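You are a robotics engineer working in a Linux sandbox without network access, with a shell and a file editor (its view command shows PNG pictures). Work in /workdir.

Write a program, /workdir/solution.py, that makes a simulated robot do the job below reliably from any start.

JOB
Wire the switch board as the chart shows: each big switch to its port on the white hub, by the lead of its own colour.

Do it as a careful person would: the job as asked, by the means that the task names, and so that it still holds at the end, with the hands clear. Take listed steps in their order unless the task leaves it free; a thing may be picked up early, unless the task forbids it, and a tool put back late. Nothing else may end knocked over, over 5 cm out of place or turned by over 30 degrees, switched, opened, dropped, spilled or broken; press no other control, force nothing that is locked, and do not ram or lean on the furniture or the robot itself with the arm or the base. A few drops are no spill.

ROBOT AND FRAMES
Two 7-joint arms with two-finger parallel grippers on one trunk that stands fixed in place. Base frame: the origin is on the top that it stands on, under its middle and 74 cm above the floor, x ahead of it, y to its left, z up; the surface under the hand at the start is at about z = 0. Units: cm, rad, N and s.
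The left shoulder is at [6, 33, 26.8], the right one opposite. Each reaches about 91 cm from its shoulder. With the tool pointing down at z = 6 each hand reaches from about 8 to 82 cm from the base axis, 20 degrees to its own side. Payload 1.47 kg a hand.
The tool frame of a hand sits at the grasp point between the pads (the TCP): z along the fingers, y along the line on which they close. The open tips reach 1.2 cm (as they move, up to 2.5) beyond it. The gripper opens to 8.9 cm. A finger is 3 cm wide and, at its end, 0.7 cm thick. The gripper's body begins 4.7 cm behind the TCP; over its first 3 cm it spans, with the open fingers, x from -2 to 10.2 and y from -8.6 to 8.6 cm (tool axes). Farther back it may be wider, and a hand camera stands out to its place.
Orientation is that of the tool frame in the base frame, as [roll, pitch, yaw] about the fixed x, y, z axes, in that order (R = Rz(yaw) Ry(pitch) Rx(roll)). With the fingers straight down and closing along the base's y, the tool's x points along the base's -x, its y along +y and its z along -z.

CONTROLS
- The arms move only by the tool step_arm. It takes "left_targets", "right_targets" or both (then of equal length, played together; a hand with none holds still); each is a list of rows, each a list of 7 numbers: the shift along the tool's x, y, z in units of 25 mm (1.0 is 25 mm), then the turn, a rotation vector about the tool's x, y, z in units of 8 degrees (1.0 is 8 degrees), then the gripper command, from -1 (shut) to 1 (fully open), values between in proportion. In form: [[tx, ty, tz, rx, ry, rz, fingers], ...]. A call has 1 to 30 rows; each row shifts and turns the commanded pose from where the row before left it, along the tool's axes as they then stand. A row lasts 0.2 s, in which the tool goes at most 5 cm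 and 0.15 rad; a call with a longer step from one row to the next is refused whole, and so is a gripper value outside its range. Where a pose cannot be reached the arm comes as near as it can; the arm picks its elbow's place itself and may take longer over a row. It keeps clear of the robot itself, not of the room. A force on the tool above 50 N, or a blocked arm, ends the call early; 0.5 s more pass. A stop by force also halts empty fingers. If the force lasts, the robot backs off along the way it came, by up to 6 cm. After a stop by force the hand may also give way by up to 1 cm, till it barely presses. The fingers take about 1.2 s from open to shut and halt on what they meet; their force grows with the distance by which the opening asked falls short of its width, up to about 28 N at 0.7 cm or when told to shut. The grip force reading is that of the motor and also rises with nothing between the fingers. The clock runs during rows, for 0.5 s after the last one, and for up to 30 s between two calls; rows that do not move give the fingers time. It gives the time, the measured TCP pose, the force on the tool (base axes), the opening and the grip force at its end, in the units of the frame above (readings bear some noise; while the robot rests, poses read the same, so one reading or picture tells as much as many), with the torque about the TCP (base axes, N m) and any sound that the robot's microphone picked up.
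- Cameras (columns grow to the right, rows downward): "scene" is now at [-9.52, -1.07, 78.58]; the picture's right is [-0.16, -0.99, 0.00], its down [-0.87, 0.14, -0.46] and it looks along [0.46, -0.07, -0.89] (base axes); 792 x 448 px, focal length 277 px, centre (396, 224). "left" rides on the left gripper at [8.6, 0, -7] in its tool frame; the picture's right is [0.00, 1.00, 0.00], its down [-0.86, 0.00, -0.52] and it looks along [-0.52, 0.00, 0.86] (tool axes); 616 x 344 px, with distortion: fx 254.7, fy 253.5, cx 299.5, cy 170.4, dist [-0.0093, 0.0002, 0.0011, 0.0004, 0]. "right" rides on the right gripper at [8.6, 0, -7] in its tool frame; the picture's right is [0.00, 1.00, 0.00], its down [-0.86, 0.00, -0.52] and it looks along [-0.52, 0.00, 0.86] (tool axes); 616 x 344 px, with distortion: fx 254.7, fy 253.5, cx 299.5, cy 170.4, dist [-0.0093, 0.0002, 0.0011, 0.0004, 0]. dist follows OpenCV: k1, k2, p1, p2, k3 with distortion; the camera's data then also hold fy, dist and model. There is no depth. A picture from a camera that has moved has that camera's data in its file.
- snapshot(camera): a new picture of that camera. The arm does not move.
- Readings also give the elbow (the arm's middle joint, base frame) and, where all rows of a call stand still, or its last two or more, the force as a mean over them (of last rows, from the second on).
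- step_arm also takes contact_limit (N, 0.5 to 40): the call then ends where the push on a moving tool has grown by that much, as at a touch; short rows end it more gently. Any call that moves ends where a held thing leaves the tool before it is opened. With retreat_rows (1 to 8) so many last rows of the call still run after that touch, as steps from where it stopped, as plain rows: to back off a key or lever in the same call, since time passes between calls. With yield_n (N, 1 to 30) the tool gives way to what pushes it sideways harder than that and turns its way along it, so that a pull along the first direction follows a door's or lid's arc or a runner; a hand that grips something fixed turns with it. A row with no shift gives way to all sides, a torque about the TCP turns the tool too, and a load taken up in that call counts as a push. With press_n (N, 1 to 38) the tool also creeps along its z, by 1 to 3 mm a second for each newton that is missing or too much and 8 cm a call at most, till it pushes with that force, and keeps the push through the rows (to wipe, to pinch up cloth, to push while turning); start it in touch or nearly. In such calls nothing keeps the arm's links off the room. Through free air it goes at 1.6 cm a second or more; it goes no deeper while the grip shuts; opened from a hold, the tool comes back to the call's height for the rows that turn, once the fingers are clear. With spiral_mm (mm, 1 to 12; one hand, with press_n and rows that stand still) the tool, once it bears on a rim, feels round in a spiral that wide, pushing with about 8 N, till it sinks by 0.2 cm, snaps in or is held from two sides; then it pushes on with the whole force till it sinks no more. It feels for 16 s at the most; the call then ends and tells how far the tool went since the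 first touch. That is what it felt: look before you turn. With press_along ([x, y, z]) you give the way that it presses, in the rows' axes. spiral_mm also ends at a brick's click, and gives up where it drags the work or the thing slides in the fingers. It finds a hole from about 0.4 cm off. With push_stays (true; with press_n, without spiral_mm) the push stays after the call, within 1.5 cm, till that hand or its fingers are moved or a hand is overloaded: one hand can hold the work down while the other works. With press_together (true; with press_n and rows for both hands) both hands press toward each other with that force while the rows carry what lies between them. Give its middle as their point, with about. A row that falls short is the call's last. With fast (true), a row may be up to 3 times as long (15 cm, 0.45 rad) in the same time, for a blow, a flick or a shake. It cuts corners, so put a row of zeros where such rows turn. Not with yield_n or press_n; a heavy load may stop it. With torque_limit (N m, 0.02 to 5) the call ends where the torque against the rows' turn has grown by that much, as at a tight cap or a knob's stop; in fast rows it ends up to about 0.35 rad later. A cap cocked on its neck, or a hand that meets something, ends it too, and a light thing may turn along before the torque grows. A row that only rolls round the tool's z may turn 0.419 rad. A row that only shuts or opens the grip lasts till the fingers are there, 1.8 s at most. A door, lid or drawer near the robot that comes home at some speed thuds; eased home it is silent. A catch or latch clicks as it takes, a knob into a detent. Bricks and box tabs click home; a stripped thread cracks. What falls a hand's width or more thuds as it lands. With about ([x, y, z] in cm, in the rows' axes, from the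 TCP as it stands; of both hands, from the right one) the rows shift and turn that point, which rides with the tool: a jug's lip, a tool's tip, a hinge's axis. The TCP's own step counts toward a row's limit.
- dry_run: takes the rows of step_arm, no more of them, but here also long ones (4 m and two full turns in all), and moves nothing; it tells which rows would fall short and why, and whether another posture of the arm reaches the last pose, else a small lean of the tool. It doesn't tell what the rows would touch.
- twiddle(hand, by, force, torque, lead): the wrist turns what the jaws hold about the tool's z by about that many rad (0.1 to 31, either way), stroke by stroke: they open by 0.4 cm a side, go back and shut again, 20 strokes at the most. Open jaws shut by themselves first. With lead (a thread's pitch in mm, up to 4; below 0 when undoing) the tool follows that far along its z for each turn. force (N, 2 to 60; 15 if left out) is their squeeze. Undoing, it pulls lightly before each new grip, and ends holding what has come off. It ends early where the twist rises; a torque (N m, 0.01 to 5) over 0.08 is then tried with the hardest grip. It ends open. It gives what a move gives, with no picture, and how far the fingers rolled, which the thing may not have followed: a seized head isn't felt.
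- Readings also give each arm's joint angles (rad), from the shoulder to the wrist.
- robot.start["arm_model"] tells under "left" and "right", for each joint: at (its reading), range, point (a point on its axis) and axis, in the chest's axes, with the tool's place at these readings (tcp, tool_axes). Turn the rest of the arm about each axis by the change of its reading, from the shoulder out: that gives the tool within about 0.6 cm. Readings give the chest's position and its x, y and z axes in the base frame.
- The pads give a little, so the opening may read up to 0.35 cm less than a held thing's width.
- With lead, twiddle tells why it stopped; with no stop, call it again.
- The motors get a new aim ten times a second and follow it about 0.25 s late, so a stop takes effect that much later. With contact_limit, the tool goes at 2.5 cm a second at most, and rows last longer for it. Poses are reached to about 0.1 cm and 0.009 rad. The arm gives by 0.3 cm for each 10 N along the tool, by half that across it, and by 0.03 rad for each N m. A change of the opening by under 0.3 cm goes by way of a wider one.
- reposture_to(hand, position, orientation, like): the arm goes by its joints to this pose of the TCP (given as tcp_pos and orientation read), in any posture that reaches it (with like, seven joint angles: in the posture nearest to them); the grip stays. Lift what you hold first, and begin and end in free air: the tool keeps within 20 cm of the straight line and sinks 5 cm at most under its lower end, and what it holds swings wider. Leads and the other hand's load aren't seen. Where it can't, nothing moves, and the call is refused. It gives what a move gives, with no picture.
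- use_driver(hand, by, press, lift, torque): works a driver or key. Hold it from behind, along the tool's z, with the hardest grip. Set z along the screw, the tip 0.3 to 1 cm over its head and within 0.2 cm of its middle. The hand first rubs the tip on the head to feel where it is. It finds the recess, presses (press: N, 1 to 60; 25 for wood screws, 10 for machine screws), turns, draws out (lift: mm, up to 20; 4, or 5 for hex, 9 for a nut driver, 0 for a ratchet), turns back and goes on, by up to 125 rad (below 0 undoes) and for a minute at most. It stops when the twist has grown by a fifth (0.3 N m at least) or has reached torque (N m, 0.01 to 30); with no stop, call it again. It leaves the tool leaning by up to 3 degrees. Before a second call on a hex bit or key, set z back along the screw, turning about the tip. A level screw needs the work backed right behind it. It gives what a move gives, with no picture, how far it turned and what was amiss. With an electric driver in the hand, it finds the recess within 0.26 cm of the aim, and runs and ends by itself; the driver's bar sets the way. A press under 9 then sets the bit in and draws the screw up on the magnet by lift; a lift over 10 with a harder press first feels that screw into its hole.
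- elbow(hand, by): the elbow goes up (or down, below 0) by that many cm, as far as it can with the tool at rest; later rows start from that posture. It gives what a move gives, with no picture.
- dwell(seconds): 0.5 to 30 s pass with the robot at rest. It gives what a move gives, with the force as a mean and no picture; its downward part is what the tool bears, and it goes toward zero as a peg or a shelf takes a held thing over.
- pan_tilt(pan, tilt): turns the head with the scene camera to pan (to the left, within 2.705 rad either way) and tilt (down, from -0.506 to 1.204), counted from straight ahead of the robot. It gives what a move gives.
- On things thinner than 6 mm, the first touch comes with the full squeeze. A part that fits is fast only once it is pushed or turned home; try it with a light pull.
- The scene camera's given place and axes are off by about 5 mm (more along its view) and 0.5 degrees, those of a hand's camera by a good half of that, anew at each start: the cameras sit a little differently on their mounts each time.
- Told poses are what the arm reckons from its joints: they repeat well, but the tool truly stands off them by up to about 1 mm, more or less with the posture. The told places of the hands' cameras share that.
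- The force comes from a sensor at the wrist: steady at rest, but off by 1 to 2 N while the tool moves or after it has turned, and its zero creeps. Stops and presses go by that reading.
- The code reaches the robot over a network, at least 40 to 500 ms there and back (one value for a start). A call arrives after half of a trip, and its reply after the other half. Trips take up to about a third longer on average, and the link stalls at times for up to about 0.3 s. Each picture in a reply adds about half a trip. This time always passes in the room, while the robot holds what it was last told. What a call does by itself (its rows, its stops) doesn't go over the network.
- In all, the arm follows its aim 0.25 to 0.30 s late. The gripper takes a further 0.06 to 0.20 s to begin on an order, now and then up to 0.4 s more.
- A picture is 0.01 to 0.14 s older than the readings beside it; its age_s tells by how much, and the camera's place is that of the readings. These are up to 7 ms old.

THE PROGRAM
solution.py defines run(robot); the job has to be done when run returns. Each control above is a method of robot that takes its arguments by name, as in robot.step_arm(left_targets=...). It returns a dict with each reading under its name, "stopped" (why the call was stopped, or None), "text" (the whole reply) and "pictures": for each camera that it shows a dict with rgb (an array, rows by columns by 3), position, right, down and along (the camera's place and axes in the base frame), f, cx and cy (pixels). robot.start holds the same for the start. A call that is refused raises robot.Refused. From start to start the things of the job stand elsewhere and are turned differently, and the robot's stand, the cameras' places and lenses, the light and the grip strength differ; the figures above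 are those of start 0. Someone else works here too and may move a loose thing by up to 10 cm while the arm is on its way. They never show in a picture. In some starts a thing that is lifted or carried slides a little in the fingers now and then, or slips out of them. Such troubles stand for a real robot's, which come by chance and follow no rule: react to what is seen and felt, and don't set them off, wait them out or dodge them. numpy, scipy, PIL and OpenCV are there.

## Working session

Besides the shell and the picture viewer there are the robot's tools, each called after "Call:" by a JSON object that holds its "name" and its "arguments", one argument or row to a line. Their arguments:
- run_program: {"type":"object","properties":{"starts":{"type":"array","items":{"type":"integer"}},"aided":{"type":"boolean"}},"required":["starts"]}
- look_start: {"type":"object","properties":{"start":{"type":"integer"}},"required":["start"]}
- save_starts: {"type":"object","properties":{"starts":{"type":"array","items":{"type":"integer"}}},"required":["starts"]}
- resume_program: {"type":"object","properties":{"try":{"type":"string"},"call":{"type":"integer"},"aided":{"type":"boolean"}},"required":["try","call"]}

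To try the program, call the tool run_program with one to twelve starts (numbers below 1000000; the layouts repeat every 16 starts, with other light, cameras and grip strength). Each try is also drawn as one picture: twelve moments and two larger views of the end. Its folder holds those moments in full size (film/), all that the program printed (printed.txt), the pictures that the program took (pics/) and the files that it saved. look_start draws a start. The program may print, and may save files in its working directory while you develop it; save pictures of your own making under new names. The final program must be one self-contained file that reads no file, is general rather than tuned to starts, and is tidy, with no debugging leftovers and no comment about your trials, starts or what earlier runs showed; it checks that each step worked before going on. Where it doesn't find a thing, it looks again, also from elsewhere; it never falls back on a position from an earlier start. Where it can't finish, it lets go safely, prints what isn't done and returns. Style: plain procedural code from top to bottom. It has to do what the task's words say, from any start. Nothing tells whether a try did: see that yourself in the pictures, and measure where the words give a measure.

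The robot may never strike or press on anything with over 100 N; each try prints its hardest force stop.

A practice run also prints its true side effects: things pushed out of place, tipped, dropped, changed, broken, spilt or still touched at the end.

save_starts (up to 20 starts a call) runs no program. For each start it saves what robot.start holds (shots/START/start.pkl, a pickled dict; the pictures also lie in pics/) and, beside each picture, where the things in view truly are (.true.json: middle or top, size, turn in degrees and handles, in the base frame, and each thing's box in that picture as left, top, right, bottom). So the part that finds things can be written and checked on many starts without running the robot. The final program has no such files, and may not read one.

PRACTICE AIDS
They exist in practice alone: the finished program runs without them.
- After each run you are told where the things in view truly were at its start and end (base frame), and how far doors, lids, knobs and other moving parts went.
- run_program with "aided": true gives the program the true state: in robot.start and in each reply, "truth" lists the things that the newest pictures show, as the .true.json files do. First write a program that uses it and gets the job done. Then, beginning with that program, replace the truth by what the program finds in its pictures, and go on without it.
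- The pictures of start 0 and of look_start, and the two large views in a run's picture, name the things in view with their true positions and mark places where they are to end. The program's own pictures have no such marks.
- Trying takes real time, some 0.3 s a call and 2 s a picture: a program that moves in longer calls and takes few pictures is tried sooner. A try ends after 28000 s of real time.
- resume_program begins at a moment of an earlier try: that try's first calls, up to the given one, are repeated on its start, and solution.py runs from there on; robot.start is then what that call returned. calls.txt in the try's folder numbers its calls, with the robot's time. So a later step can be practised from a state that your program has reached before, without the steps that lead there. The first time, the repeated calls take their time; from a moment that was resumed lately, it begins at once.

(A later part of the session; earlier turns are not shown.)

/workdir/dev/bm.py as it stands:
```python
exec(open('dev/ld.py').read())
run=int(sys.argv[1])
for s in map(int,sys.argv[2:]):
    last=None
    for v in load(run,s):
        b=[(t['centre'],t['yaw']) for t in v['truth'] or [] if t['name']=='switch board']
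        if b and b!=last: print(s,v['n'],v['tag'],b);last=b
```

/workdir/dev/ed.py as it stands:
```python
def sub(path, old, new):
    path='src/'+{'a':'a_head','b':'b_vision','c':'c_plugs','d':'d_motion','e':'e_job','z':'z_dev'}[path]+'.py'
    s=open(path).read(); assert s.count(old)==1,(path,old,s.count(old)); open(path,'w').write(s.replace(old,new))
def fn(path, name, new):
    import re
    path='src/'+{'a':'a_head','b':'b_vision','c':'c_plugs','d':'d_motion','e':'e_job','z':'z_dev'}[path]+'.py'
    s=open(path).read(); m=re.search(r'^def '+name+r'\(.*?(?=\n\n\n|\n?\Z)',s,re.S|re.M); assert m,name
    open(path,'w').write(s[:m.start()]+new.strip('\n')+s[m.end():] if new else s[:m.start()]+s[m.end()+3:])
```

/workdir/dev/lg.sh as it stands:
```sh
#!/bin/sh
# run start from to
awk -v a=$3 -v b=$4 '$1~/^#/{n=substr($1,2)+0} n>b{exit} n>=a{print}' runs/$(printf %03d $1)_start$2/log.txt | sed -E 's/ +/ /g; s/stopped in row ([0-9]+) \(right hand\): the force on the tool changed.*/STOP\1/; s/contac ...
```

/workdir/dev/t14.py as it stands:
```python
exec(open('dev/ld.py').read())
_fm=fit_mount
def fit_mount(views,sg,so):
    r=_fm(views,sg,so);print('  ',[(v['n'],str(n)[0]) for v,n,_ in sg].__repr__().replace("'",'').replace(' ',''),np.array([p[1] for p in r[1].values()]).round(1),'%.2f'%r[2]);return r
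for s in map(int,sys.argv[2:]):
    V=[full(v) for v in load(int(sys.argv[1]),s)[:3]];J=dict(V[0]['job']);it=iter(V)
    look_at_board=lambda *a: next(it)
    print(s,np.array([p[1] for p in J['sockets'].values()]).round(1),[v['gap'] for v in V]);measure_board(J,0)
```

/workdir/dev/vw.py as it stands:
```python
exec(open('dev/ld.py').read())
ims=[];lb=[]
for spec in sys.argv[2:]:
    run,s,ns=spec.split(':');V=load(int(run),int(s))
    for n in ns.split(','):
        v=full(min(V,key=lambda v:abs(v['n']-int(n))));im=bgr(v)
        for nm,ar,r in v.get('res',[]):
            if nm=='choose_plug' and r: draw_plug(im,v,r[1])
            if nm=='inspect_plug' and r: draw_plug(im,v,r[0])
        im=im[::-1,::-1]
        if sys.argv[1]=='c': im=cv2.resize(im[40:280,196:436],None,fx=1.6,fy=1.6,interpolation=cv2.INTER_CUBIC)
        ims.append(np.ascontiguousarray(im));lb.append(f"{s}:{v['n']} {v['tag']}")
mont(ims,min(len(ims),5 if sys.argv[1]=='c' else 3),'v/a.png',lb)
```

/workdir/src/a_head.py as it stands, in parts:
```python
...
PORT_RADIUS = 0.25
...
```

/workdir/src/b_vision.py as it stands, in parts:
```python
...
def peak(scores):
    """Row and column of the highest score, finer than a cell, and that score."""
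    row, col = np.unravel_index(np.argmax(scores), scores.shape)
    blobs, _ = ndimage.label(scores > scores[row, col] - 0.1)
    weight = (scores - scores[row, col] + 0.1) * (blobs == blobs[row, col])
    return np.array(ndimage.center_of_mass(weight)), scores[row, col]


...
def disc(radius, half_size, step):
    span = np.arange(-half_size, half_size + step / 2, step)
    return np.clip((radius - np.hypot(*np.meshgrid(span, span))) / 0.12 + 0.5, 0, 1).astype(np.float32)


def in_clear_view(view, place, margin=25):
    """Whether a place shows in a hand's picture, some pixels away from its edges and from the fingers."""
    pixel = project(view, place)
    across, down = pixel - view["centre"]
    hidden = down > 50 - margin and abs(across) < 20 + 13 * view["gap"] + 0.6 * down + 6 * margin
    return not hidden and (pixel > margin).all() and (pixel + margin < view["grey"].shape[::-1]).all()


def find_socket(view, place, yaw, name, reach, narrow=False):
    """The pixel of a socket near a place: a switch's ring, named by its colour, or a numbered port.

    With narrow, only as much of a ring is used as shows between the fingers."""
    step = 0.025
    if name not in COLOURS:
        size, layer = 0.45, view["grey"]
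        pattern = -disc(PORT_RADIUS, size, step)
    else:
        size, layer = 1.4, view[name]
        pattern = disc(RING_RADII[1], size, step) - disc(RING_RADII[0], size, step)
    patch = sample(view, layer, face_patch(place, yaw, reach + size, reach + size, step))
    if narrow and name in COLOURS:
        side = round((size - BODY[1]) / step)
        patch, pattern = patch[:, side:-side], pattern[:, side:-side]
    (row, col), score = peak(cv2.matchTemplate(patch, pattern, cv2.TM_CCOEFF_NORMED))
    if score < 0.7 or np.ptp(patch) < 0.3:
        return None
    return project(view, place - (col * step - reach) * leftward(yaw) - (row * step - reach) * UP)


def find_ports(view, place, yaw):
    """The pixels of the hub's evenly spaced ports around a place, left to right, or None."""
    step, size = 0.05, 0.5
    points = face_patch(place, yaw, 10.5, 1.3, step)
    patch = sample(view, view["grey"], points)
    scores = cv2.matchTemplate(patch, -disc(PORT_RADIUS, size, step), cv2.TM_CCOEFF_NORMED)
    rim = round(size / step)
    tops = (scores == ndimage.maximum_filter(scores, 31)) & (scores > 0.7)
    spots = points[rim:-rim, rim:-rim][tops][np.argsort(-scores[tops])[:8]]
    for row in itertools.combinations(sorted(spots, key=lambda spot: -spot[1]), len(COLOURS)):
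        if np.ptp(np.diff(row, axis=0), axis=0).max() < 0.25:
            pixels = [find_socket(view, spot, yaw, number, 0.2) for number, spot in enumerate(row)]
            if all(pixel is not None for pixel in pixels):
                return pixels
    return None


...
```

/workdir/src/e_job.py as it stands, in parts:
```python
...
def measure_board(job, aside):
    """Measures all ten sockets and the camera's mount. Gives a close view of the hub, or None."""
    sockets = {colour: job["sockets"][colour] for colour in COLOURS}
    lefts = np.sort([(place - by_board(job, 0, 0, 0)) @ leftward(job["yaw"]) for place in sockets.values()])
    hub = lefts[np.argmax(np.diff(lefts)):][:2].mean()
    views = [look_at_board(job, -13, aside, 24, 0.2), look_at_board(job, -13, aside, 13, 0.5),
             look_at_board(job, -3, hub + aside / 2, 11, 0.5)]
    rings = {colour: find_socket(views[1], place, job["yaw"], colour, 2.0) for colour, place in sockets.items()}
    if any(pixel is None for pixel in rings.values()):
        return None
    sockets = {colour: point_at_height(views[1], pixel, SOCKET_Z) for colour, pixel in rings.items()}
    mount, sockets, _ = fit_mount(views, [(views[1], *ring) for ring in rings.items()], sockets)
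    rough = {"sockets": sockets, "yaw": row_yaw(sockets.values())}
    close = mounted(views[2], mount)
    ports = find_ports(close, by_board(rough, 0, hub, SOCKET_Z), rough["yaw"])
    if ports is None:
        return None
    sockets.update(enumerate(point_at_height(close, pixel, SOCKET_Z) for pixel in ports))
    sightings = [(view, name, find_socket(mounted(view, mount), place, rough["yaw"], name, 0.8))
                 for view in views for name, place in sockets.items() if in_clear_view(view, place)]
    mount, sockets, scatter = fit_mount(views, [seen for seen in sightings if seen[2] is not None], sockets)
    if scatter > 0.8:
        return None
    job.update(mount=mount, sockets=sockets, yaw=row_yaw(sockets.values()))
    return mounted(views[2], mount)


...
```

View /workdir/v/a.png

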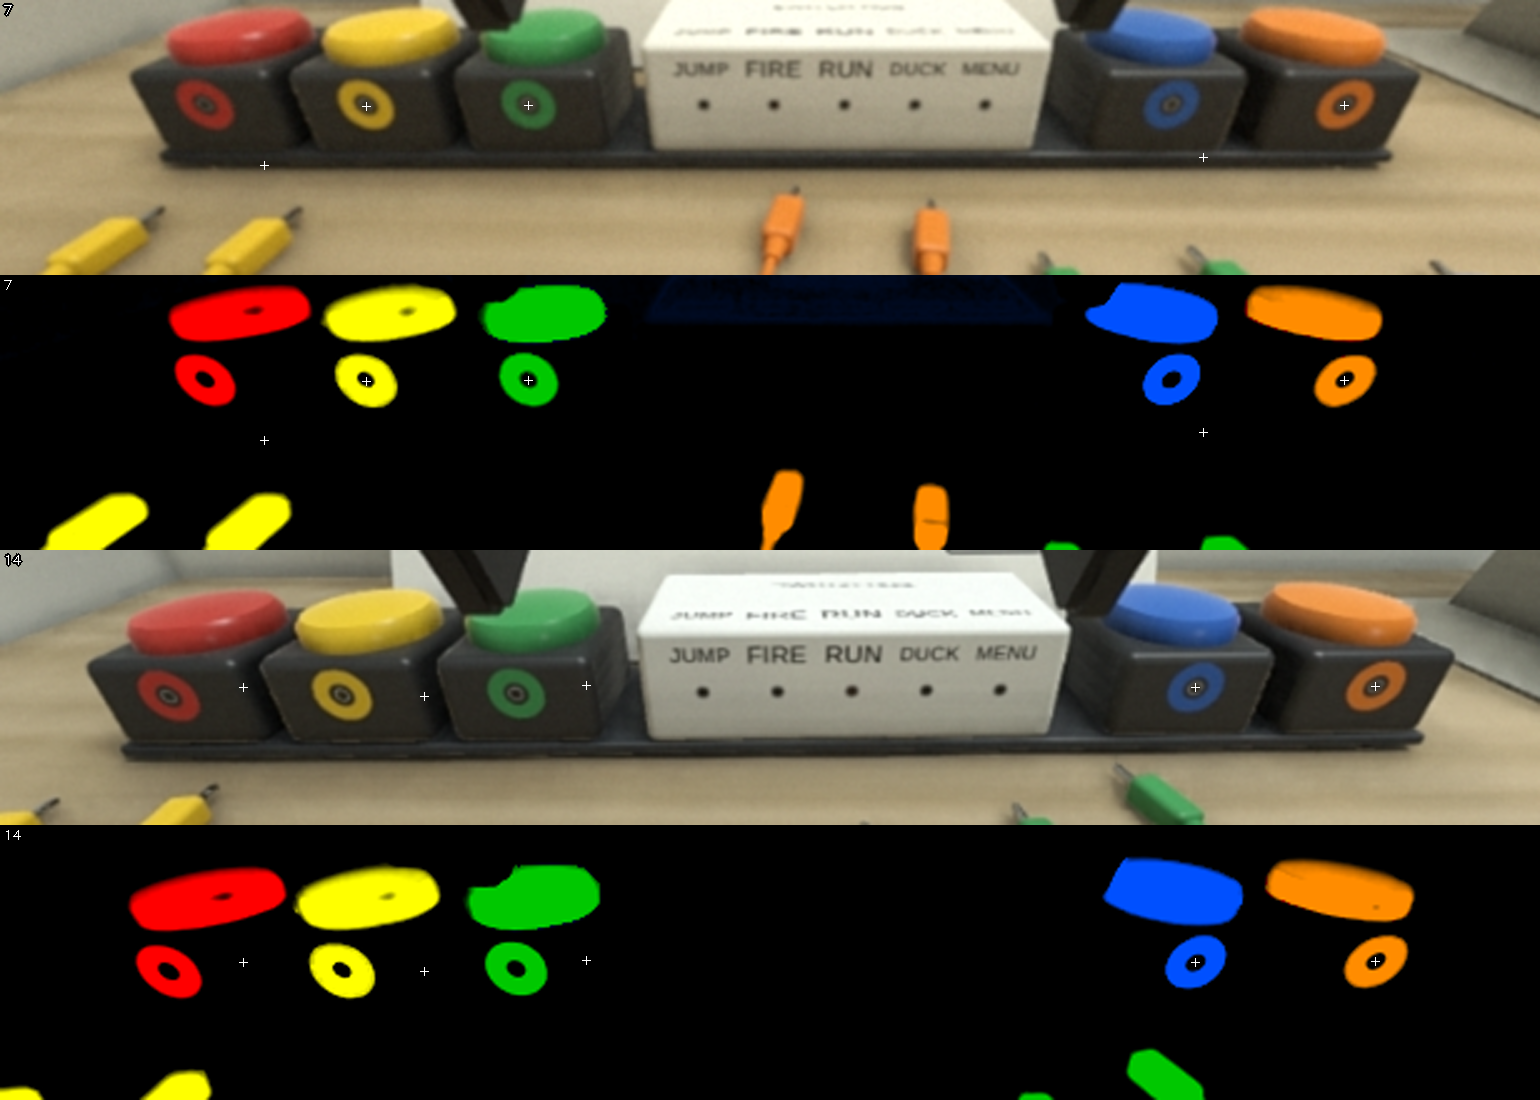

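```bash
cd /workdir && cat > /tmp/e1.py <<'E'
exec(open('dev/ed.py').read())
sub('b','''def in_clear_view(''','''def match_pattern(patch, pattern, faintest):
    """How like a pattern each part of a patch is, up to 1; a part of fainter contrast scores less."""
    even = np.full_like(pattern, 1 / pattern.size)
    mean, square = [cv2.matchTemplate(layer, even, cv2.TM_CCORR) for layer in (patch, patch ** 2)]
    agreement = cv2.matchTemplate(patch, even * (pattern - pattern.mean()) / pattern.std(), cv2.TM_CCORR)
    return agreement / np.sqrt(np.maximum(square - mean ** 2, faintest ** 2))


def in_clear_view(''')
sub('b','size, layer = 0.45, view["grey"]','size, layer = 0.45, view["grey"] / 40')
sub('b','''peak(cv2.matchTemplate(patch, pattern, cv2.TM_CCOEFF_NORMED))
    if score < 0.7 or np.ptp(patch) < 0.3:''','''peak(match_pattern(patch, pattern, 0.15))
    if score < 0.7:''')
sub('b','cv2.matchTemplate(patch, -disc(PORT_RADIUS, size, step), cv2.TM_CCOEFF_NORMED)','match_pattern(patch, -disc(PORT_RADIUS, size, step), 6)')
sub('e','''    mount, sockets, scatter = fit_mount(views, [seen for seen in sightings if seen[2] is not None], sockets)
    if scatter > 0.8:
''','''    sightings = [seen for seen in sightings if seen[2] is not None]
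    mount, sockets, scatter = fit_mount(views, sightings, sockets)
    if scatter > 0.8 or {name for _, name, _ in sightings} != set(sockets):
''')
E
python3 /tmp/e1.py && python3 dev/t14.py 14 7 13 14 2 4 6 9 11; python3 dev/t14.py 8 0 1 3 6
```

```text
7 [ 32.  -16.3  25.2  18.5  -9. ] [8.89, 8.89, 8.89]
   [(7,r),(7,o),(7,y),(7,g),(7,b)] [ 32.7 -16.1  25.8  18.8  -8.6] 0.19
   [(5,r),(5,o),(5,g),(5,b),(5,0),(5,1),(5,2),(5,3),(5,4),(7,r),(7,o),(7,y),(7,g),(7,b),(7,0),(7,1),(7,2),(7,3),(7,4),(9,g),(9,b),(9,0),(9,1),(9,2),(9,3),(9,4)] [ 32.9 -16.1  25.9  18.9  -8.6  11.4   8.4   5.4   2.4  -0.6] 0.19
13 [ 25.3 -23.2  18.3  11.5 -16. ] [8.88, 8.88, 8.88]
   [(7,r),(7,o),(7,y),(7,g),(7,b)] [ 25.2 -23.6  18.3  11.4 -16. ] 0.30
   [(5,r),(5,o),(5,g),(5,b),(5,0),(5,1),(5,2),(5,3),(5,4),(7,r),(7,o),(7,y),(7,g),(7,b),(7,0),(7,1),(7,2),(7,3),(7,4),(9,g),(9,b),(9,0),(9,1),(9,2),(9,3),(9,4)] [ 25.4 -23.6  18.4  11.4 -16.1   4.    1.   -2.   -5.   -8. ] 0.26
14 [ 24.8 -23.7  17.8  10.8 -16.5] [8.88, 8.88, 8.88]
   [(7,r),(7,o),(7,y),(7,g),(7,b)] [ 24.9 -23.5  18.2  11.3 -16.1] 0.18
   [(5,r),(5,o),(5,g),(5,b),(5,0),(5,1),(5,2),(5,3),(5,4),(7,r),(7,o),(7,y),(7,g),(7,b),(7,0),(7,1),(7,2),(7,3),(7,4),(9,g),(9,b),(9,0),(9,1),(9,2),(9,3),(9,4)] [ 25.4 -23.6  18.4  11.4 -16.1   3.9   1.   -2.   -5.   -8. ] 0.24
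2 [ 27.8 -20.2  21.   14.  -13. ] [8.89, 8.89, 8.89]
   [(7,r),(7,o),(7,y),(7,g),(7,b)] [ 28.6 -20.6  21.6  14.6 -13. ] 0.15
   [(5,r),(5,o),(5,g),(5,b),(5,0),(5,1),(5,2),(5,3),(5,4),(7,r),(7,o),(7,y),(7,g),(7,b),(7,0),(7,1),(7,2),(7,3),(7,4),(9,g),(9,b),(9,0),(9,1),(9,2),(9,3),(9,4)] [ 28.6 -20.4  21.7  14.7 -12.9   7.2   4.2   1.2  -1.8  -4.9] 0.18
4 [ 30.5 -17.7  23.8  16.8 -10.5] [8.88, 8.88, 8.88]
   [(7,r),(7,o),(7,y),(7,g),(7,b)] [ 30.2 -18.6  23.3  16.3 -11.1] 0.23
   [(5,r),(5,o),(5,g),(5,b),(5,0),(5,1),(5,2),(5,3),(5,4),(7,r),(7,o),(7,y),(7,g),(7,b),(7,0),(7,1),(7,2),(7,3),(7,4),(9,g),(9,b),(9,0),(9,1),(9,2),(9,3),(9,4)] [ 30.4 -18.5  23.4  16.4 -11.    9.    6.    3.   -0.   -3. ] 0.21
6 [ 37.1 -11.9  30.3  23.1  -4.4] [8.88, 8.88, 8.88]
   [(7,r),(7,o),(7,y),(7,g),(7,b)] [ 36.7 -11.9  29.7  22.8  -4.5] 0.13
   [(5,r),(5,o),(5,g),(5,b),(5,0),(5,1),(5,2),(5,3),(5,4),(7,r),(7,o),(7,y),(7,g),(7,b),(7,0),(7,1),(7,2),(7,3),(7,4),(9,g),(9,b),(9,0),(9,1),(9,2),(9,3),(9,4)] [ 36.7 -12.   29.7  22.8  -4.6  15.3  12.4   9.4   6.4   3.4] 0.16
9 [ 25.5 -22.5  18.8  11.8 -15.2] [8.88, 8.88, 8.88]
   [(7,r),(7,o),(7,y),(7,g),(7,b)] [ 25.1 -23.5  18.2  11.3 -16. ] 0.15
   [(5,r),(5,o),(5,g),(5,b),(5,0),(5,1),(5,2),(5,3),(5,4),(7,r),(7,o),(7,y),(7,g),(7,b),(7,0),(7,1),(7,2),(7,3),(7,4),(9,g),(9,b),(9,0),(9,1),(9,2),(9,3),(9,4)] [ 25.4 -23.5  18.4  11.4 -16.    3.9   0.9  -2.1  -5.   -8. ] 0.16
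11 [ 23.5 -24.8  16.5   9.7 -17.3] [8.9, 8.9, 8.9]
   [(7,r),(7,o),(7,y),(7,g),(7,b)] [ 24.3 -24.7  17.3  10.3 -17.2] 0.24
   [(5,r),(5,o),(5,g),(5,b),(5,0),(5,1),(5,2),(5,3),(5,4),(7,r),(7,o),(7,y),(7,g),(7,b),(7,0),(7,1),(7,2),(7,3),(7,4),(9,g),(9,b),(9,0),(9,1),(9,2),(9,3),(9,4)] [ 24.3 -24.7  17.3  10.3 -17.2   2.8  -0.2  -3.2  -6.2  -9.2] 0.20
0 [ 24.5 -24.5  17.5  10.5 -17. ] [8.88, 8.88, 8.88]
   [(5,r),(5,o),(5,y),(5,g),(5,b)] [ 24.1 -24.5  17.2  10.3 -17. ] 0.18
   [(3,r),(3,o),(3,g),(3,b),(3,0),(3,1),(3,2),(3,3),(3,4),(5,r),(5,o),(5,y),(5,g),(5,b),(5,0),(5,1),(5,2),(5,3),(5,4),(7,g),(7,b),(7,0),(7,1),(7,2),(7,3),(7,4)] [ 24.4 -24.6  17.4  10.4 -17.1   2.9  -0.1  -3.1  -6.1  -9.1] 0.28
1 [ 25.2 -23.   18.5  11.5 -15.8] [8.88, 8.88, 8.88]
   [(5,r),(5,o),(5,y),(5,g),(5,b)] [ 25.5 -23.5  18.5  11.5 -16. ] 0.12
   [(3,r),(3,o),(3,g),(3,b),(3,0),(3,1),(3,2),(3,3),(3,4),(5,r),(5,o),(5,y),(5,g),(5,b),(5,0),(5,1),(5,2),(5,3),(5,4),(7,g),(7,b),(7,0),(7,1),(7,2),(7,3),(7,4)] [ 25.6 -23.5  18.6  11.6 -16.    4.1   1.   -2.   -5.   -8. ] 0.18
3 [ 25.3 -23.4  18.3  11.6 -16.2] [8.88, 8.88, 8.88]
   [(5,r),(5,o),(5,y),(5,g),(5,b)] [ 25.6 -23.3  18.7  11.8 -15.7] 0.27
   [(3,r),(3,o),(3,g),(3,b),(3,0),(3,1),(3,2),(3,3),(3,4),(5,r),(5,o),(5,y),(5,g),(5,b),(5,0),(5,1),(5,2),(5,3),(5,4),(7,g),(7,b),(7,0),(7,1),(7,2),(7,3),(7,4)] [ 25.8 -23.1  18.8  11.9 -15.6   4.4   1.4  -1.6  -4.6  -7.6] 0.25
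6 [ 37.1 -11.9  30.3  23.1  -4.4] [8.88, 8.88, 8.88]
   [(5,r),(5,o),(5,y),(5,g),(5,b)] [ 37.  -11.9  30.   23.   -4.5] 0.11
   [(3,r),(3,o),(3,g),(3,b),(3,0),(3,1),(3,2),(3,3),(3,4),(5,r),(5,o),(5,y),(5,g),(5,b),(5,0),(5,1),(5,2),(5,3),(5,4),(7,g),(7,b),(7,0),(7,1),(7,2),(7,3),(7,4)] [ 37.  -12.   30.   23.   -4.6  15.5  12.5   9.4   6.4   3.4] 0.12
```

```bash
cd /workdir && python3 dev/why.py 14 6 2 4 11 | cut -c1-260
```

```text
6 #90 orange > orange F | insp [38.1 7.46 0.6 -0.4 0. 0. ] al-0.60 d([0. 0.], [-3.42 0.9]) #97 take STOP   take!
6 #110 yellow > 3 F | insp [36.29 32.83 0.6 0.76 0. 0. ] al-4.00 d([ 1.33 -2.87], [ 0.61 -3.55])
6 #196 blue > 0 F | insp [ 34.55 -10.42 0.6 0.26 0. 0. ] al-0.60 d([0. 0.], [-3.51 -0.42]) #203 take STOP   take!
6 #247 orange > 2 F | insp [41.89 19.71 1.01 0.77 -0.24 0.02] al-1.10 d([-0.36 -0.35], [-3.9 -1.01]) h1.00/1.18 sl -0.25 h0.91/1.18 sl -0.46
6 #279 orange > 2 F | insp [37.97 18.58 1.04 0.8 -0.28 0.01] al-0.60 d([0. 0.], [-2.9 5.62]) h1.00/1.18 sl -0.20 h0.86/1.18 sl -0.41
6 #308 orange > 2 F | insp [34.39 23.5 0.89 1.15 -0.28 0. ] al-3.00 d([-1.57 0.15], [-2.79 -2.59])
6 #334 orange > 2 F | insp [31.28 21.21 0.89 1.32 -0.2 -0.06] al-0.60 d([-0.48 0.12], [-1.35 -3.27]) #344 take STOP   take!
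6 #390 yellow > yellow F | insp [42.07 37.63 0.6 1.09 0. 0. ] al-3.00 d([-4.9 1.41], [-4.9 1.41])
6 #412 yellow > yellow F | insp [37.26 38.93 0.6 1.25 0. 0. ] al-0.60 d([0. 0.], [-3.48 0.62])
6 #432 yellow > yellow F | insp [33.67 39.38 0.6 1.57 0. 0. ] al-3.00 d([0. 0.], [ 1.99 -3.01])
2 #16 red > 1 T | insp [31.44 9.9 0.6 -0.09 0. 0. ] al-0.60 d([0. 0.], [-3.49 0.3]) h0.98/1.22 sl -0.04 h0.98/1.22 sl -0.10 spiral REGRIP
2 #74 green > green F | insp [34.05 -4.48 0.6 0.07 0. 0. ] al-0.60 d([0. 0.], [-3.49 -0.23]) h0.35/1.22 sl None
2 #184 orange > 2 F | insp [31.74 5.75 0.6 0.86 0. 0. ] al-0.60 d([-4.06 -2.45], [-4.06 -2.45]) #194 take STOP   take!
2 #203 orange > 2 F | insp [31.66 5.68 0.6 0.87 0. 0. ] al-0.60 d([-3.08 -1.33], [-3.46 -1.01]) #213 take STOP   take!
2 #222 orange > 2 F | insp [31.83 5.65 0.6 0.88 0. 0. ] al-3.00 d([-1.53 -2.63], [-1.46 -3.33])
2 #251 orange > 2 T | insp [30.47 2.33 0.6 0.93 0. 0. ] al-0.60 d([0. 0.], [-1.69 -3.1]) h0.91/1.22 sl 0.11 h0.76/1.22 sl 0.17 REGRIP
2 #313 blue > blue F | insp [ 28.83 -23.55 0.6 -1.11 0. 0. ] al-0.60 d([0. 0.], [-3.58 0.44]) #320 take STOP   take!
2 #329 blue > blue T | insp [ 28.83 -23.54 0.6 -1.11 0. 0. ] al-0.60 d([0. 0.], [-3.58 0.44]) h0.96/1.22 sl 0.04 h0.87/1.22 sl -0.01 REGRIP
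2 #359 green > green F | insp [30.72 -4.56 0.6 0.01 0. 0. ] al-0.60 d([ 0.51 -1.], [ 2.52 -2.48]) h0.42/1.22 sl None
2 #380 green > 4 F | insp [34.13 -9.9 0.6 -0.02 0. 0. ] al-3.00 d([ 0.38 -5.01], [-0.12 -5.])
2 #431 green > green F | insp [34.75 -6.44 0.6 -0.27 0. 0. ] al-0.60 d([-0.13 -0.48], [-2.76 1.28]) h0.40/1.22 sl None
4 #44 red > red T | insp [33.1 18.01 0.6 0.47 0. 0. ] al-0.60 d([0. 0.], [-3.58 0.44]) h0.99/1.18 sl -0.06 h0.99/1.18 sl 0.02 REGRIP
4 #136 orange > orange F | insp [36.34 3.41 0.6 -0.16 0. 0. ] al-2.00 d([0. 0.], [-3.46 0.55])
4 #303 orange > 2 F | insp [39.21 10. 0.6 -0. 0. 0. ] al-4.00 d([2. 2.5], [-5.99 6.01]) #315  STOP   #316  STOP  
4 #323 orange > 2 T | insp [34.15 15.5 0.6 0.36 0. 0. ] al-0.60 d([-1.04 -1.47], [-1.44 -3.23]) h0.97/1.18 sl -0.06 h0.90/1.18 sl 0.02 REGRIP
11 #47 red > red F | insp [31.68 14.44 0.6 0.46 0. 0. ] al-0.60 d([0. 0.], [-3.58 0.47]) #54 take STOP   take!
11 #93 green > green F | insp [31.19 -8.56 0.6 0.38 0. 0. ] al-0.60 d([0. 0.], [-3.44 -0.83]) #100 take STOP   take!
11 #140 blue > blue F | insp [ 33.62 -24.17 0.6 -0.81 0. 0. ] al-0.60 d([0. 0.], [-3.53 0.08]) #147 take STOP   take!
11 #184 orange > orange F | insp [35.69 0.06 0.6 0.35 0. 0. ] al-2.00 d([-1.19 -2.57], [-6.84 1.22]) #198  STOP   #200 let_go STOP  
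11 #208 yellow > 3 T | insp [29.51 21.48 0.6 0.18 0. 0. ] al-0.60 d([-2.24 1.11], [-3.53 -0.15]) h0.99/1.22 sl -0.15 h0.99/1.22 sl -0.05 REGRIP
11 #279 green > green F | insp [33.42 0.44 1.03 -0.2 0.13 -0.06] al-0.60 d([ 0.09 -2.06], [ 0.09 -2.06]) #289 take STOP   take!
11 #298 orange > orange F | insp [32.5 4.68 0.6 0.12 0. 0. ] al-0.60 d([1.11 3.16], [0.49 4.09]) #308 take STOP   take!
11 #317 green > green F | insp [33.04 0.42 1.23 0.03 0.27 0.16] al-3.00 d([-4.82 -6.14], [-4.82 -6.14]) #327 take STOP   take!
11 #344 orange > 2 F | insp [32.56 4.73 0.6 0.04 0. 0. ] al-3.00 d([3.44 1.63], [0.37 3.52]) #354 take STOP   take!
11 #371 orange > 2 T | insp [32.55 4.73 0.6 0.04 0. 0. ] al-0.60 d([2.46 1.09], [0.37 3.52]) h0.97/1.22 sl 0.04 h0.87/1.22 sl 0.04 spiral REGRIP
11 #447 green > 4 F | insp [34.86 0.19 0.6 0.29 0. 0. ] al-0.60 d([-2.35 -4.36], [-2.35 -4.36]) #455 take STOP   take!
```

```bash
cd /workdir && for a in "11 53 55" "11 286 290" "11 305 309" "11 324 328" "11 351 355" "11 453 456" "2 191 195" "2 210 214" "6 341 345"; do set -- $a; echo == $a; grep -B1 -m1 -E "^ *#$2 " runs/014_start$1/log.txt | head -0; dev/lg.sh 14 $1 $(($2-1)) $3 130 | grep -E "take|#"; done
```

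```text
== 11 53 55
 #53 t 91.90 [31.19 14.24 9.53] R[ 0.46 0.01 -0. ] F [ 0.3 -0.6 -0.1] gap 2.27 j7 -2.00 {}
 #54 t 96.60 [31.22 14.17 2.53] R[ 0.46 -0. -0. ] F [ 0.1 -0.2 0.8] gap 2.27 j7 -1.93 {cl:5} STOP18
 #55 t 98.10 [31.19 14.18 3.53] R[ 0.46 -0. -0. ] F [ 0.3 -0.1 0.3] gap 2.27 j7 -1.93 {}
 < take False 
== 11 286 290
 #285 t 545.20 [32.63 -1.4 9.47] R[-0.2 -0.12 -0. ] F [ 0.5 -1.4 0.2] gap 0.19 j7 -1.48 {}
 #286 t 548.60 [32.65 -1.37 4.26] R[-0.2 -0.13 0. ] F [0.3 0.5 1.2] gap 0.19 j7 -1.35 {cl:5}
 #287 t 550.80 [32.61 0.61 4.24] R[-0.2 -0.13 0. ] F [-0.3 0.4 -0.2] gap 0.19 j7 -1.31 {cl:5}
 #288 t 552.20 [32.6 0.58 4.23] R[-0.2 -0.13 -0. ] F [-0.5 -0.4 -0.3] gap 2.27 j7 -1.32 {}
 #289 t 553.70 [32.5 0.75 3.76] R[-0.2 -0.13 0. ] F [ 0.1 -0.2 2.3] gap 2.30 j7 -1.30 {cl:5} STOP3
 #290 t 555.00 [32.54 0.58 4.72] R[-0.2 -0.13 0. ] F [-0.4 0. -0.4] gap 2.27 j7 -1.33 {}
 < take False 
== 11 305 309
 #304 t 577.50 [33.09 7.78 9.43] R[ 0.13 0.01 -0. ] F [-0.4 -0.3 -0.3] gap 0.19 j7 -1.78 {}
 #305 t 581.10 [33.05 7.82 4.15] R[ 0.13 -0. -0. ] F [0. 0.1 0. ] gap 0.19 j7 -1.70 {cl:5}
 #306 t 584.20 [31.9 4.62 4.15] R[ 0.13 -0. -0. ] F [-0.2 -0.3 -0.6] gap 0.19 j7 -1.71 {cl:5}
 #307 t 585.60 [31.86 4.61 4.14] R[ 0.13 -0. 0. ] F [ 0.2 0. -0.6] gap 2.27 j7 -1.71 {}
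 #308 t 587.40 [31.97 4.69 3.28] R[ 0.13 -0. 0. ] F [ 0.7 -0.7 1.6] gap 2.30 j7 -1.70 {cl:5} STOP4
 #309 t 588.80 [31.93 4.64 4.33] R[ 0.12 -0. 0. ] F [ 0.1 -0.1 0.4] gap 2.30 j7 -1.71 {}
 < take False 
== 11 324 328
 #323 t 613.70 [24.71 -5.81 9.51] R[ 0.03 -0.27 0.01] F [ 0.3 -0.1 0.2] gap 0.19 j7 -2.42 {}
 #324 t 617.30 [24.57 -5.77 4.09] R[ 0.03 -0.27 -0.01] F [ 0.1 -0.4 -0.5] gap 0.19 j7 -2.29 {cl:5}
 #325 t 623.50 [29.51 0.25 4.14] R[ 0.03 -0.27 0. ] F [-0.3 -0.7 0.5] gap 0.19 j7 -2.31 {cl:5}
 #326 t 624.80 [29.49 0.25 4.15] R[ 0.03 -0.27 0. ] F [-0.5 -0.9 1. ] gap 2.27 j7 -2.31 {}
 #327 t 626.10 [29.48 0.27 3.99] R[ 0.03 -0.27 0. ] F [-0.6 -1. 1.9] gap 2.27 j7 -2.31 {cl:5} STOP3
 #328 t 627.50 [29.43 0.29 4.99] R[ 0.03 -0.27 0. ] F [0. 0.4 0. ] gap 2.30 j7 -2.29 {}
 < take False 
== 11 351 355
 #350 t 666.10 [33.05 6.33 9.5 ] R[ 0.04 0. -0.01] F [0.4 0.4 0. ] gap 0.19 j7 -1.90 {}
 #351 t 669.90 [33.01 6.33 3.79] R[0.04 0. 0. ] F [-0.1 0.2 0.4] gap 0.19 j7 -1.79 {cl:5}
 #352 t 673.30 [29.62 4.58 3.78] R[0.04 0. 0. ] F [0. 0. 0.1] gap 0.19 j7 -1.77 {cl:5}
 #353 t 674.70 [29.62 4.59 3.79] R[0.03 0. 0. ] F [ 0.2 -0.1 0. ] gap 2.30 j7 -1.76 {}
 #354 t 675.90 [29.57 4.65 3.65] R[ 0.04 -0. 0. ] F [-0.3 -0.1 0.1] gap 2.30 j7 -1.75 {cl:5} STOP3
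 #355 t 677.30 [29.55 4.65 4.64] R[ 0.04 -0. 0. ] F [-0.1 -0.1 0.1] gap 2.30 j7 -1.78 {}
 < take False 
== 11 453 456
 #453 t 866.10 [31.95 -4.36 9.49] R[ 0.3 0. -0. ] F [-0.4 0. 0.2] gap 0.19 j7 -2.10 {}
 #454 t 869.70 [31.99 -4.36 4.24] R[0.29 0. 0. ] F [0.8 0.4 0.7] gap 0.19 j7 -2.02 {cl:5}
 #455 t 874.00 [34.07 -0.55 3.98] R[ 0.29 0. -0.01] F [-0.9 -2.8 0. ] gap 0.19 j7 -1.98 {cl:5} STOP17
 < take False 
 #456 t 877.80 [31.83 -4.26 4.24] R[ 0.3 -0. 0. ] F [-0.4 0. -0.2] gap 0.19 j7 -2.03 {cl:6}
== 2 191 195
 #190 t 340.20 [27.33 2.79 9.43] R[ 0.86 0. -0. ] F [0.4 0. 0.6] gap 0.19 j7 -2.48 {}
 #191 t 343.60 [27.19 2.98 4.14] R[0.86 0. 0. ] F [-0.2 0.1 0. ] gap 0.19 j7 -2.39 {cl:5}
 #192 t 347.50 [31.29 5.33 4.14] R[ 0.87 0. -0. ] F [-0.3 -0.5 0.2] gap 0.19 j7 -2.44 {cl:5}
 #193 t 348.90 [31.29 5.32 4.14] R[ 0.87 -0. 0.01] F [-0.3 0.3 0.3] gap 2.28 j7 -2.45 {}
 #194 t 350.40 [31.35 5.42 3.77] R[ 0.87 0. -0. ] F [-0.8 0.2 2.1] gap 2.28 j7 -2.44 {cl:5} STOP4
 #195 t 351.60 [31.36 5.33 4.68] R[ 0.87 0. -0. ] F [-0.5 0. 0. ] gap 2.32 j7 -2.46 {}
 < take False 
== 2 210 214
 #209 t 374.80 [28.21 3.87 9.56] R[ 0.88 0. -0. ] F [-0.2 -0.5 -0.2] gap 0.23 j7 -2.39 {}
 #210 t 378.20 [28.27 3.87 4.06] R[ 0.87 -0. 0. ] F [ 0.4 0.1 -0.1] gap 0.23 j7 -2.32 {cl:5}
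 #211 t 381.10 [31.27 5.26 3.99] R[ 0.87 0.01 -0. ] F [-0.4 -0.3 0.2] gap 0.23 j7 -2.37 {cl:5}
 #212 t 382.30 [31.24 5.27 4.09] R[ 0.87 0. -0. ] F [-0.2 0.3 0.2] gap 2.32 j7 -2.36 {}
 #213 t 383.60 [31.29 5.23 3.64] R[ 0.87 0. -0. ] F [-0.2 0.1 0.2] gap 2.32 j7 -2.36 {cl:5} STOP3
 #214 t 384.90 [31.29 5.22 4.62] R[ 0.87 0. -0. ] F [-0.7 -0.2 -0.4] gap 2.32 j7 -2.37 {}
 < take False 
== 6 341 345
 #340 t 631.10 [30.7 20.71 9.48] R[-1.82 0. 0. ] F [-0.3 0.2 -0.2] gap 0.22 j7 -0.64 {}
 #341 t 634.60 [30.63 20.79 4.15] R[-1.82 0. -0.01] F [-0.2 0.1 0.1] gap 0.22 j7 -0.67 {cl:5}
 #342 t 635.80 [31.11 20.59 4.22] R[-1.82 -0.01 0. ] F [ 0.2 -0.1 0.3] gap 0.22 j7 -0.67 {cl:5}
 #343 t 637.20 [31.1 20.59 4.22] R[-1.82 -0.01 0. ] F [ 0.1 -0.4 0.1] gap 2.26 j7 -0.67 {}
 #344 t 638.90 [31.2 20.6 3.69] R[-1.81 0. 0. ] F [0.2 0.4 0.6] gap 2.26 j7 -0.69 {cl:5} STOP4
 #345 t 640.20 [31.17 20.63 4.63] R[-1.81 0. 0. ] F [-0.4 -0.2 0. ] gap 2.26 j7 -0.68 {}
 < take False 
```

```bash
cd /workdir && python3 dev/vw.py c 14:11:284,303,322,349,452 14:2:189,208 14:6:339 14:4:308,141
```

```text
(no output)
```

View /workdir/v/a.png

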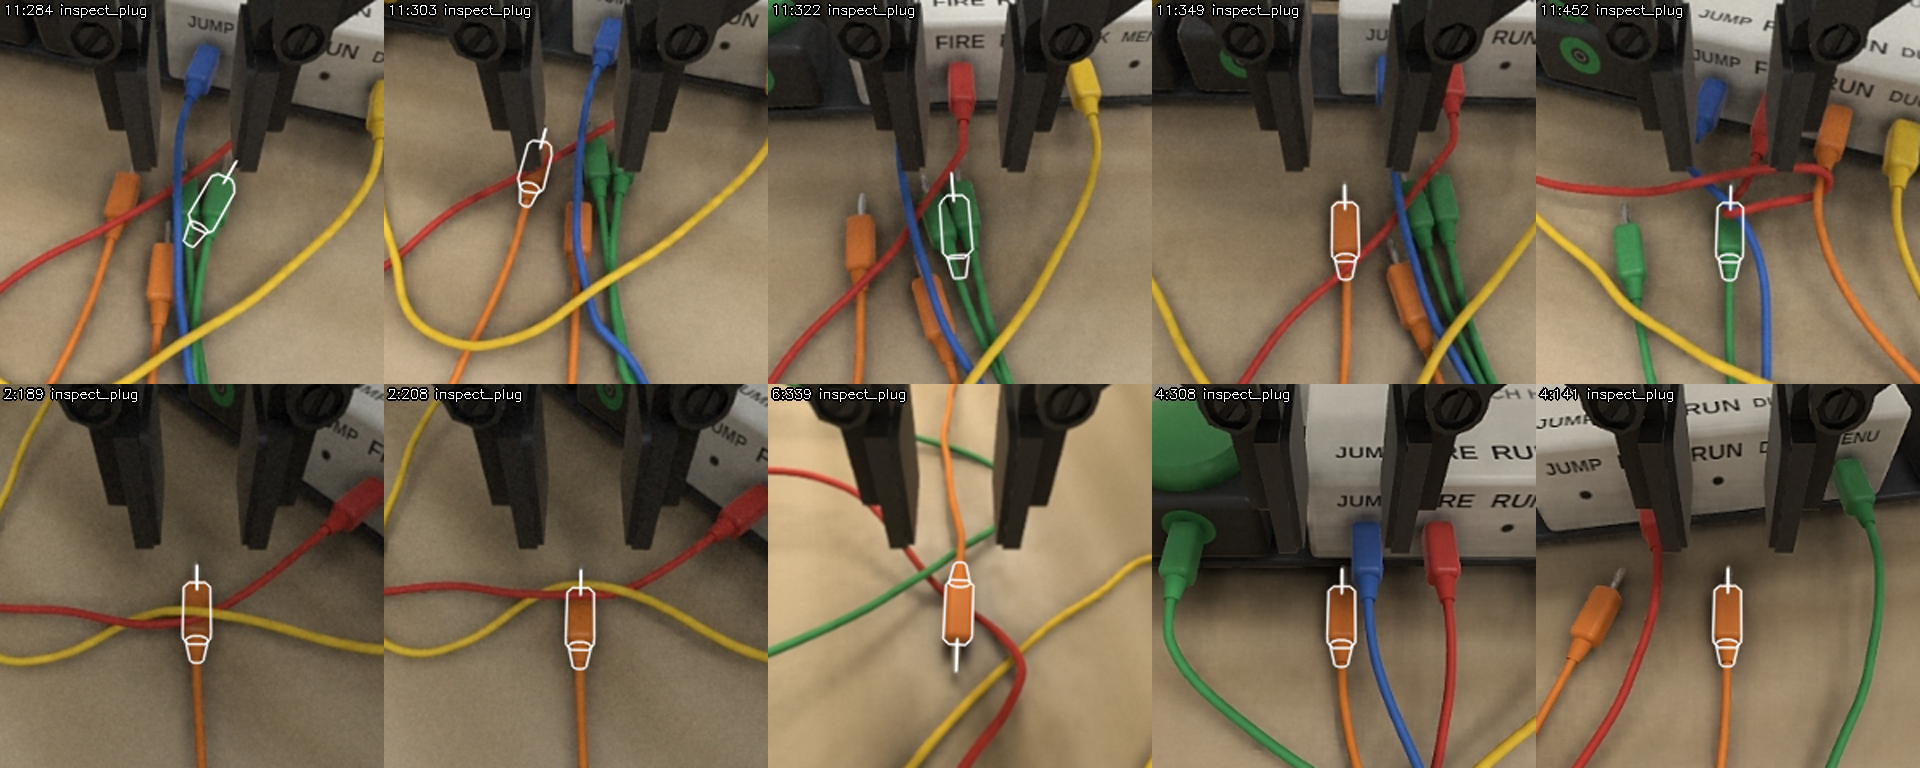

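```bash
cd /workdir && python3 dev/bm.py 14 13 7 14| head -30; dev/lg.sh 14 13 462 482 150; python3 dev/vw.py f 14:13:456,464,470,485,766,783
```

```text
13 5 measure_board [([46.0, 1.0, 3.1], -90.0)]
13 480 choose_plug [([44.9, 0.9, 3.1], -88.0)]
13 653 follow_board [([45.1, 0.9, 3.1], -88.0)]
13 781 choose_plug [([43.2, 0.7, 3.1], -84.0)]
13 825 follow_board [([41.2, 0.4, 3.1], -79.0)]
7 5 measure_board [([50.1, 8.5, 3.1], -90.0)]
7 809 follow_board [([50.9, 8.5, 3.1], -92.0)]
14 5 measure_board [([46.0, 1.0, 3.1], -90.0)]
 #462 t 849.20 [24.39 12.03 4.07] R[-2.09 0. -0. ] F [-0.1 0.1 0. ] gap 0.24 j7 0.42 {cl:5}
 #463 t 851.80 [26.82 11.24 4.06] R[-2.09 -0. 0. ] F [-0.1 0. -0.1] gap 0.24 j7 0.38 {cl:5}
 #464 t 853.10 [26.8 11.24 4.06] R[-2.09 -0. 0. ] F [0. 0.1 0. ] gap 2.32 j7 0.38 {}
 #465 t 854.40 [26.76 11.27 2.9 ] R[-2.09 -0. 0. ] F [0.4 0.1 0.3] gap 2.32 j7 0.40 {cl:5}
 #466 t 856.10 [26.84 11.29 3.07] R[-2.09 -0. -0. ] F [ 0.7 -1.2 4. ] gap 1.28 j7 0.39 {}
 < take True 
 look 467 plug_in
 > plug_slide <view 467> red ([ 0.55 -0. 2.47], [1. 0. 0.])
 held 0.97 1.28 [27.1 11.76 0.6 1.05 -0.01 -3.14] [-0.36 -0.01 -0.1 0.33 0. ]
 < plug_slide 0.07 
 #468 t 857.80 [26.33 11.51 3.01] R[-2.08 -0. -0. ] F [1. 0.9 0.7] gap 1.24 j7 0.40 {cl:6} stopped in row 4 (right hand): the held thing left the tool
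 > insert red ([0.55 0. 2.47], [1. 0. 0.])
 #469 t 861.10 [26.39 11.51 9.53] R[-2.09 -0. -0. ] F [ 1.8 1.3 -0.7] gap 1.20 j7 0.30 {cl:5}
 #470 t 863.60 [26.61 11.63 9.6 ] R[-3.14 0. -0. ] F [ 7.2 3.8 -2.1] gap 1.20 j7 1.29 {}
 #471 t 869.00 [36.8 16.49 9.39] R[ 3.14 -0. 0. ] F [ 0. -0.7 -0.1] gap 1.20 j7 1.20 {cl:6}
 look 472 insert
 < insert False 
 #473 t 871.90 [23.73 11.16 9.58] R[-2.09 0.01 0. ] F [ 9.3 5.2 -2.6] gap 1.20 j7 0.36 {}
 #474 t 876.60 [23.49 11.29 4.63] R[-2.08 0.01 0. ] F [4.3 2.7 0.5] gap 1.20 j7 0.45 {cl:5} STOP21
 > let_go 
 #475 t 878.90 [23.6 11.35 4.75] R[-2.08 0.02 0.01] F [-0.2 0. 0.1] gap 2.32 j7 0.45 {}
 #476 t 881.60 [23.31 11.17 9.17] R[-2.09 0.01 0. ] F [ 0.2 0. -0.1] gap 2.32 j7 0.36 {cl:5}
 < let_go None 
< plug_in False 
> choose_plug 
 #477 t 885.70 [27.03 -5.6 24.98] R[0.01 0. 0.01] F [-0.2 -0.1 -0.1] gap 2.32 j7 -2.42 {}
 #478 t 888.80 [26.97 -5.6 24.98] R[ 0. -0. -0.] F [-0.1 0.2 0.1] gap 2.32 j7 -1.75 {hand:right, position:(26.97, -5.58, 25.00), like:(-1.15, 0.50, 2.
 #479 t 890.80 [36.94 -0.52 16.04] R[0. 0. 0.] F [-0.7 0.4 0.7] gap 2.32 j7 -2.00 {}
 look 480 choose_plug
 > follow_board 
 #481 t 893.10 [27.03 -5.64 25.02] R[-0. -0.4 0. ] F [-0.3 0.2 0. ] gap 2.32 j7 -1.50 {}
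 look 482 follow_board
```

View /workdir/v/a.png

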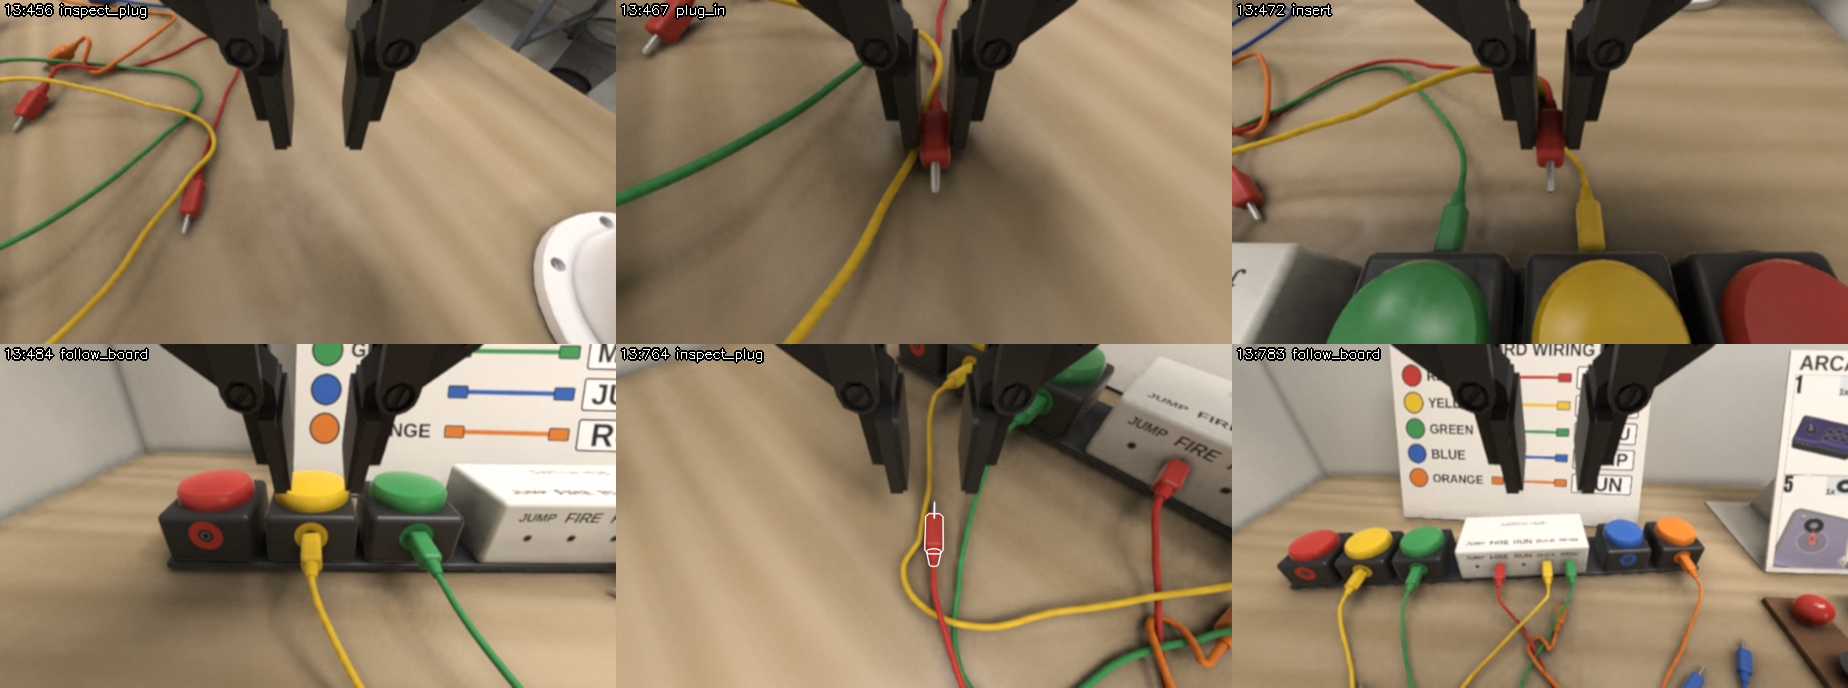

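```bash
cd /workdir && grep -nE "^(>|<) (plug_in|choose)|look .* choose" runs/014_start11/log.txt | tail -22 | cut -c1-120; python3 dev/why.py 14 9 | cut -c1-200 | head -8
```

```text
700: look 411 choose_plug
702: look 413 choose_plug
703:< choose_plug (orange, [31.12  1.16  0.6   0.55  0.    0.  ], orange) 
704:> plug_in  orange [31.12  1.16  0.6   0.55  0.    0.  ] orange
755:< plug_in True 
756:> choose_plug 
760: look 446 choose_plug
761:< choose_plug (green, [34.83  0.15  0.6   0.3   0.    0.  ], 4) 
762:> plug_in  green [34.83  0.15  0.6   0.3   0.    0.  ] 4
785:< plug_in False 
786:> choose_plug 
790: look 462 choose_plug
791:< choose_plug (green, [32.4   4.07  0.6   0.52  0.    0.  ], green) 
792:> plug_in  green [32.4   4.07  0.6   0.52  0.    0.  ] green
841:< plug_in True 
842:> choose_plug 
846: look 493 choose_plug
848: look 495 choose_plug
850: look 497 choose_plug
852: look 499 choose_plug
854: look 501 choose_plug
855:< choose_plug None 
9 #74 red > red F | insp [42.21 19.24 0.6 -0.16 0. 0. ] al-2.00 d([-2.22 1.89], [-3.29 1.56])
9 #188 orange > 2 T | insp [39.4 9.06 0.6 0.5 0. 0. ] al-0.60 d([ 1.4 -1.52], [-3.95 4.11]) h0.99/1.20 sl 0.37 h0.97/1.20 sl 0.02 spiral REGRIP REGRIP
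9 #257 red > 1 F | insp [43.98 10.12 0.6 -0.11 0. 0. ] al-4.00 d([ 2.22 -2.75], [-5.8 2.14]) #267 take STOP   take!
9 #276 red > 1 F | insp [43.99 10.02 0.6 -0.2 0. 0. ] al-4.00 d([ 1.96 -2.94], [ 1.96 -2.94]) #286 take STOP   take!
9 #295 red > 1 F | insp [44.04 10.17 0.6 -0.29 0. 0. ] al-4.00 d([ 2.01 -3.74], [ 1.43 -5.65]) #305 take STOP   take!
9 #314 red > 1 F | insp [43.86 10.46 0.72 -0.39 -0.07 -0.02] al-4.00 d([ 0.97 -4.19], [ 0.97 -4.19]) #322 take STOP   take!
9 #368 blue > blue F | insp [ 42.49 -28.98 0.6 -1.12 0. 0. ] al-2.00 d([-0.9 -0.44], [-3.57 0.49])
9 #420 red > 1 F | insp [43.85 10.4 0.6 -0.39 0. 0. ] al-4.00 d([-0.95 -2.31], [-4.84 -1.25]) #430 take STOP   take!
```

```bash
cd /workdir && python3 dev/vw.py f 14:11:462,493,495,497,499,501 14:9:256,260,262
```

```text
(no output)
```

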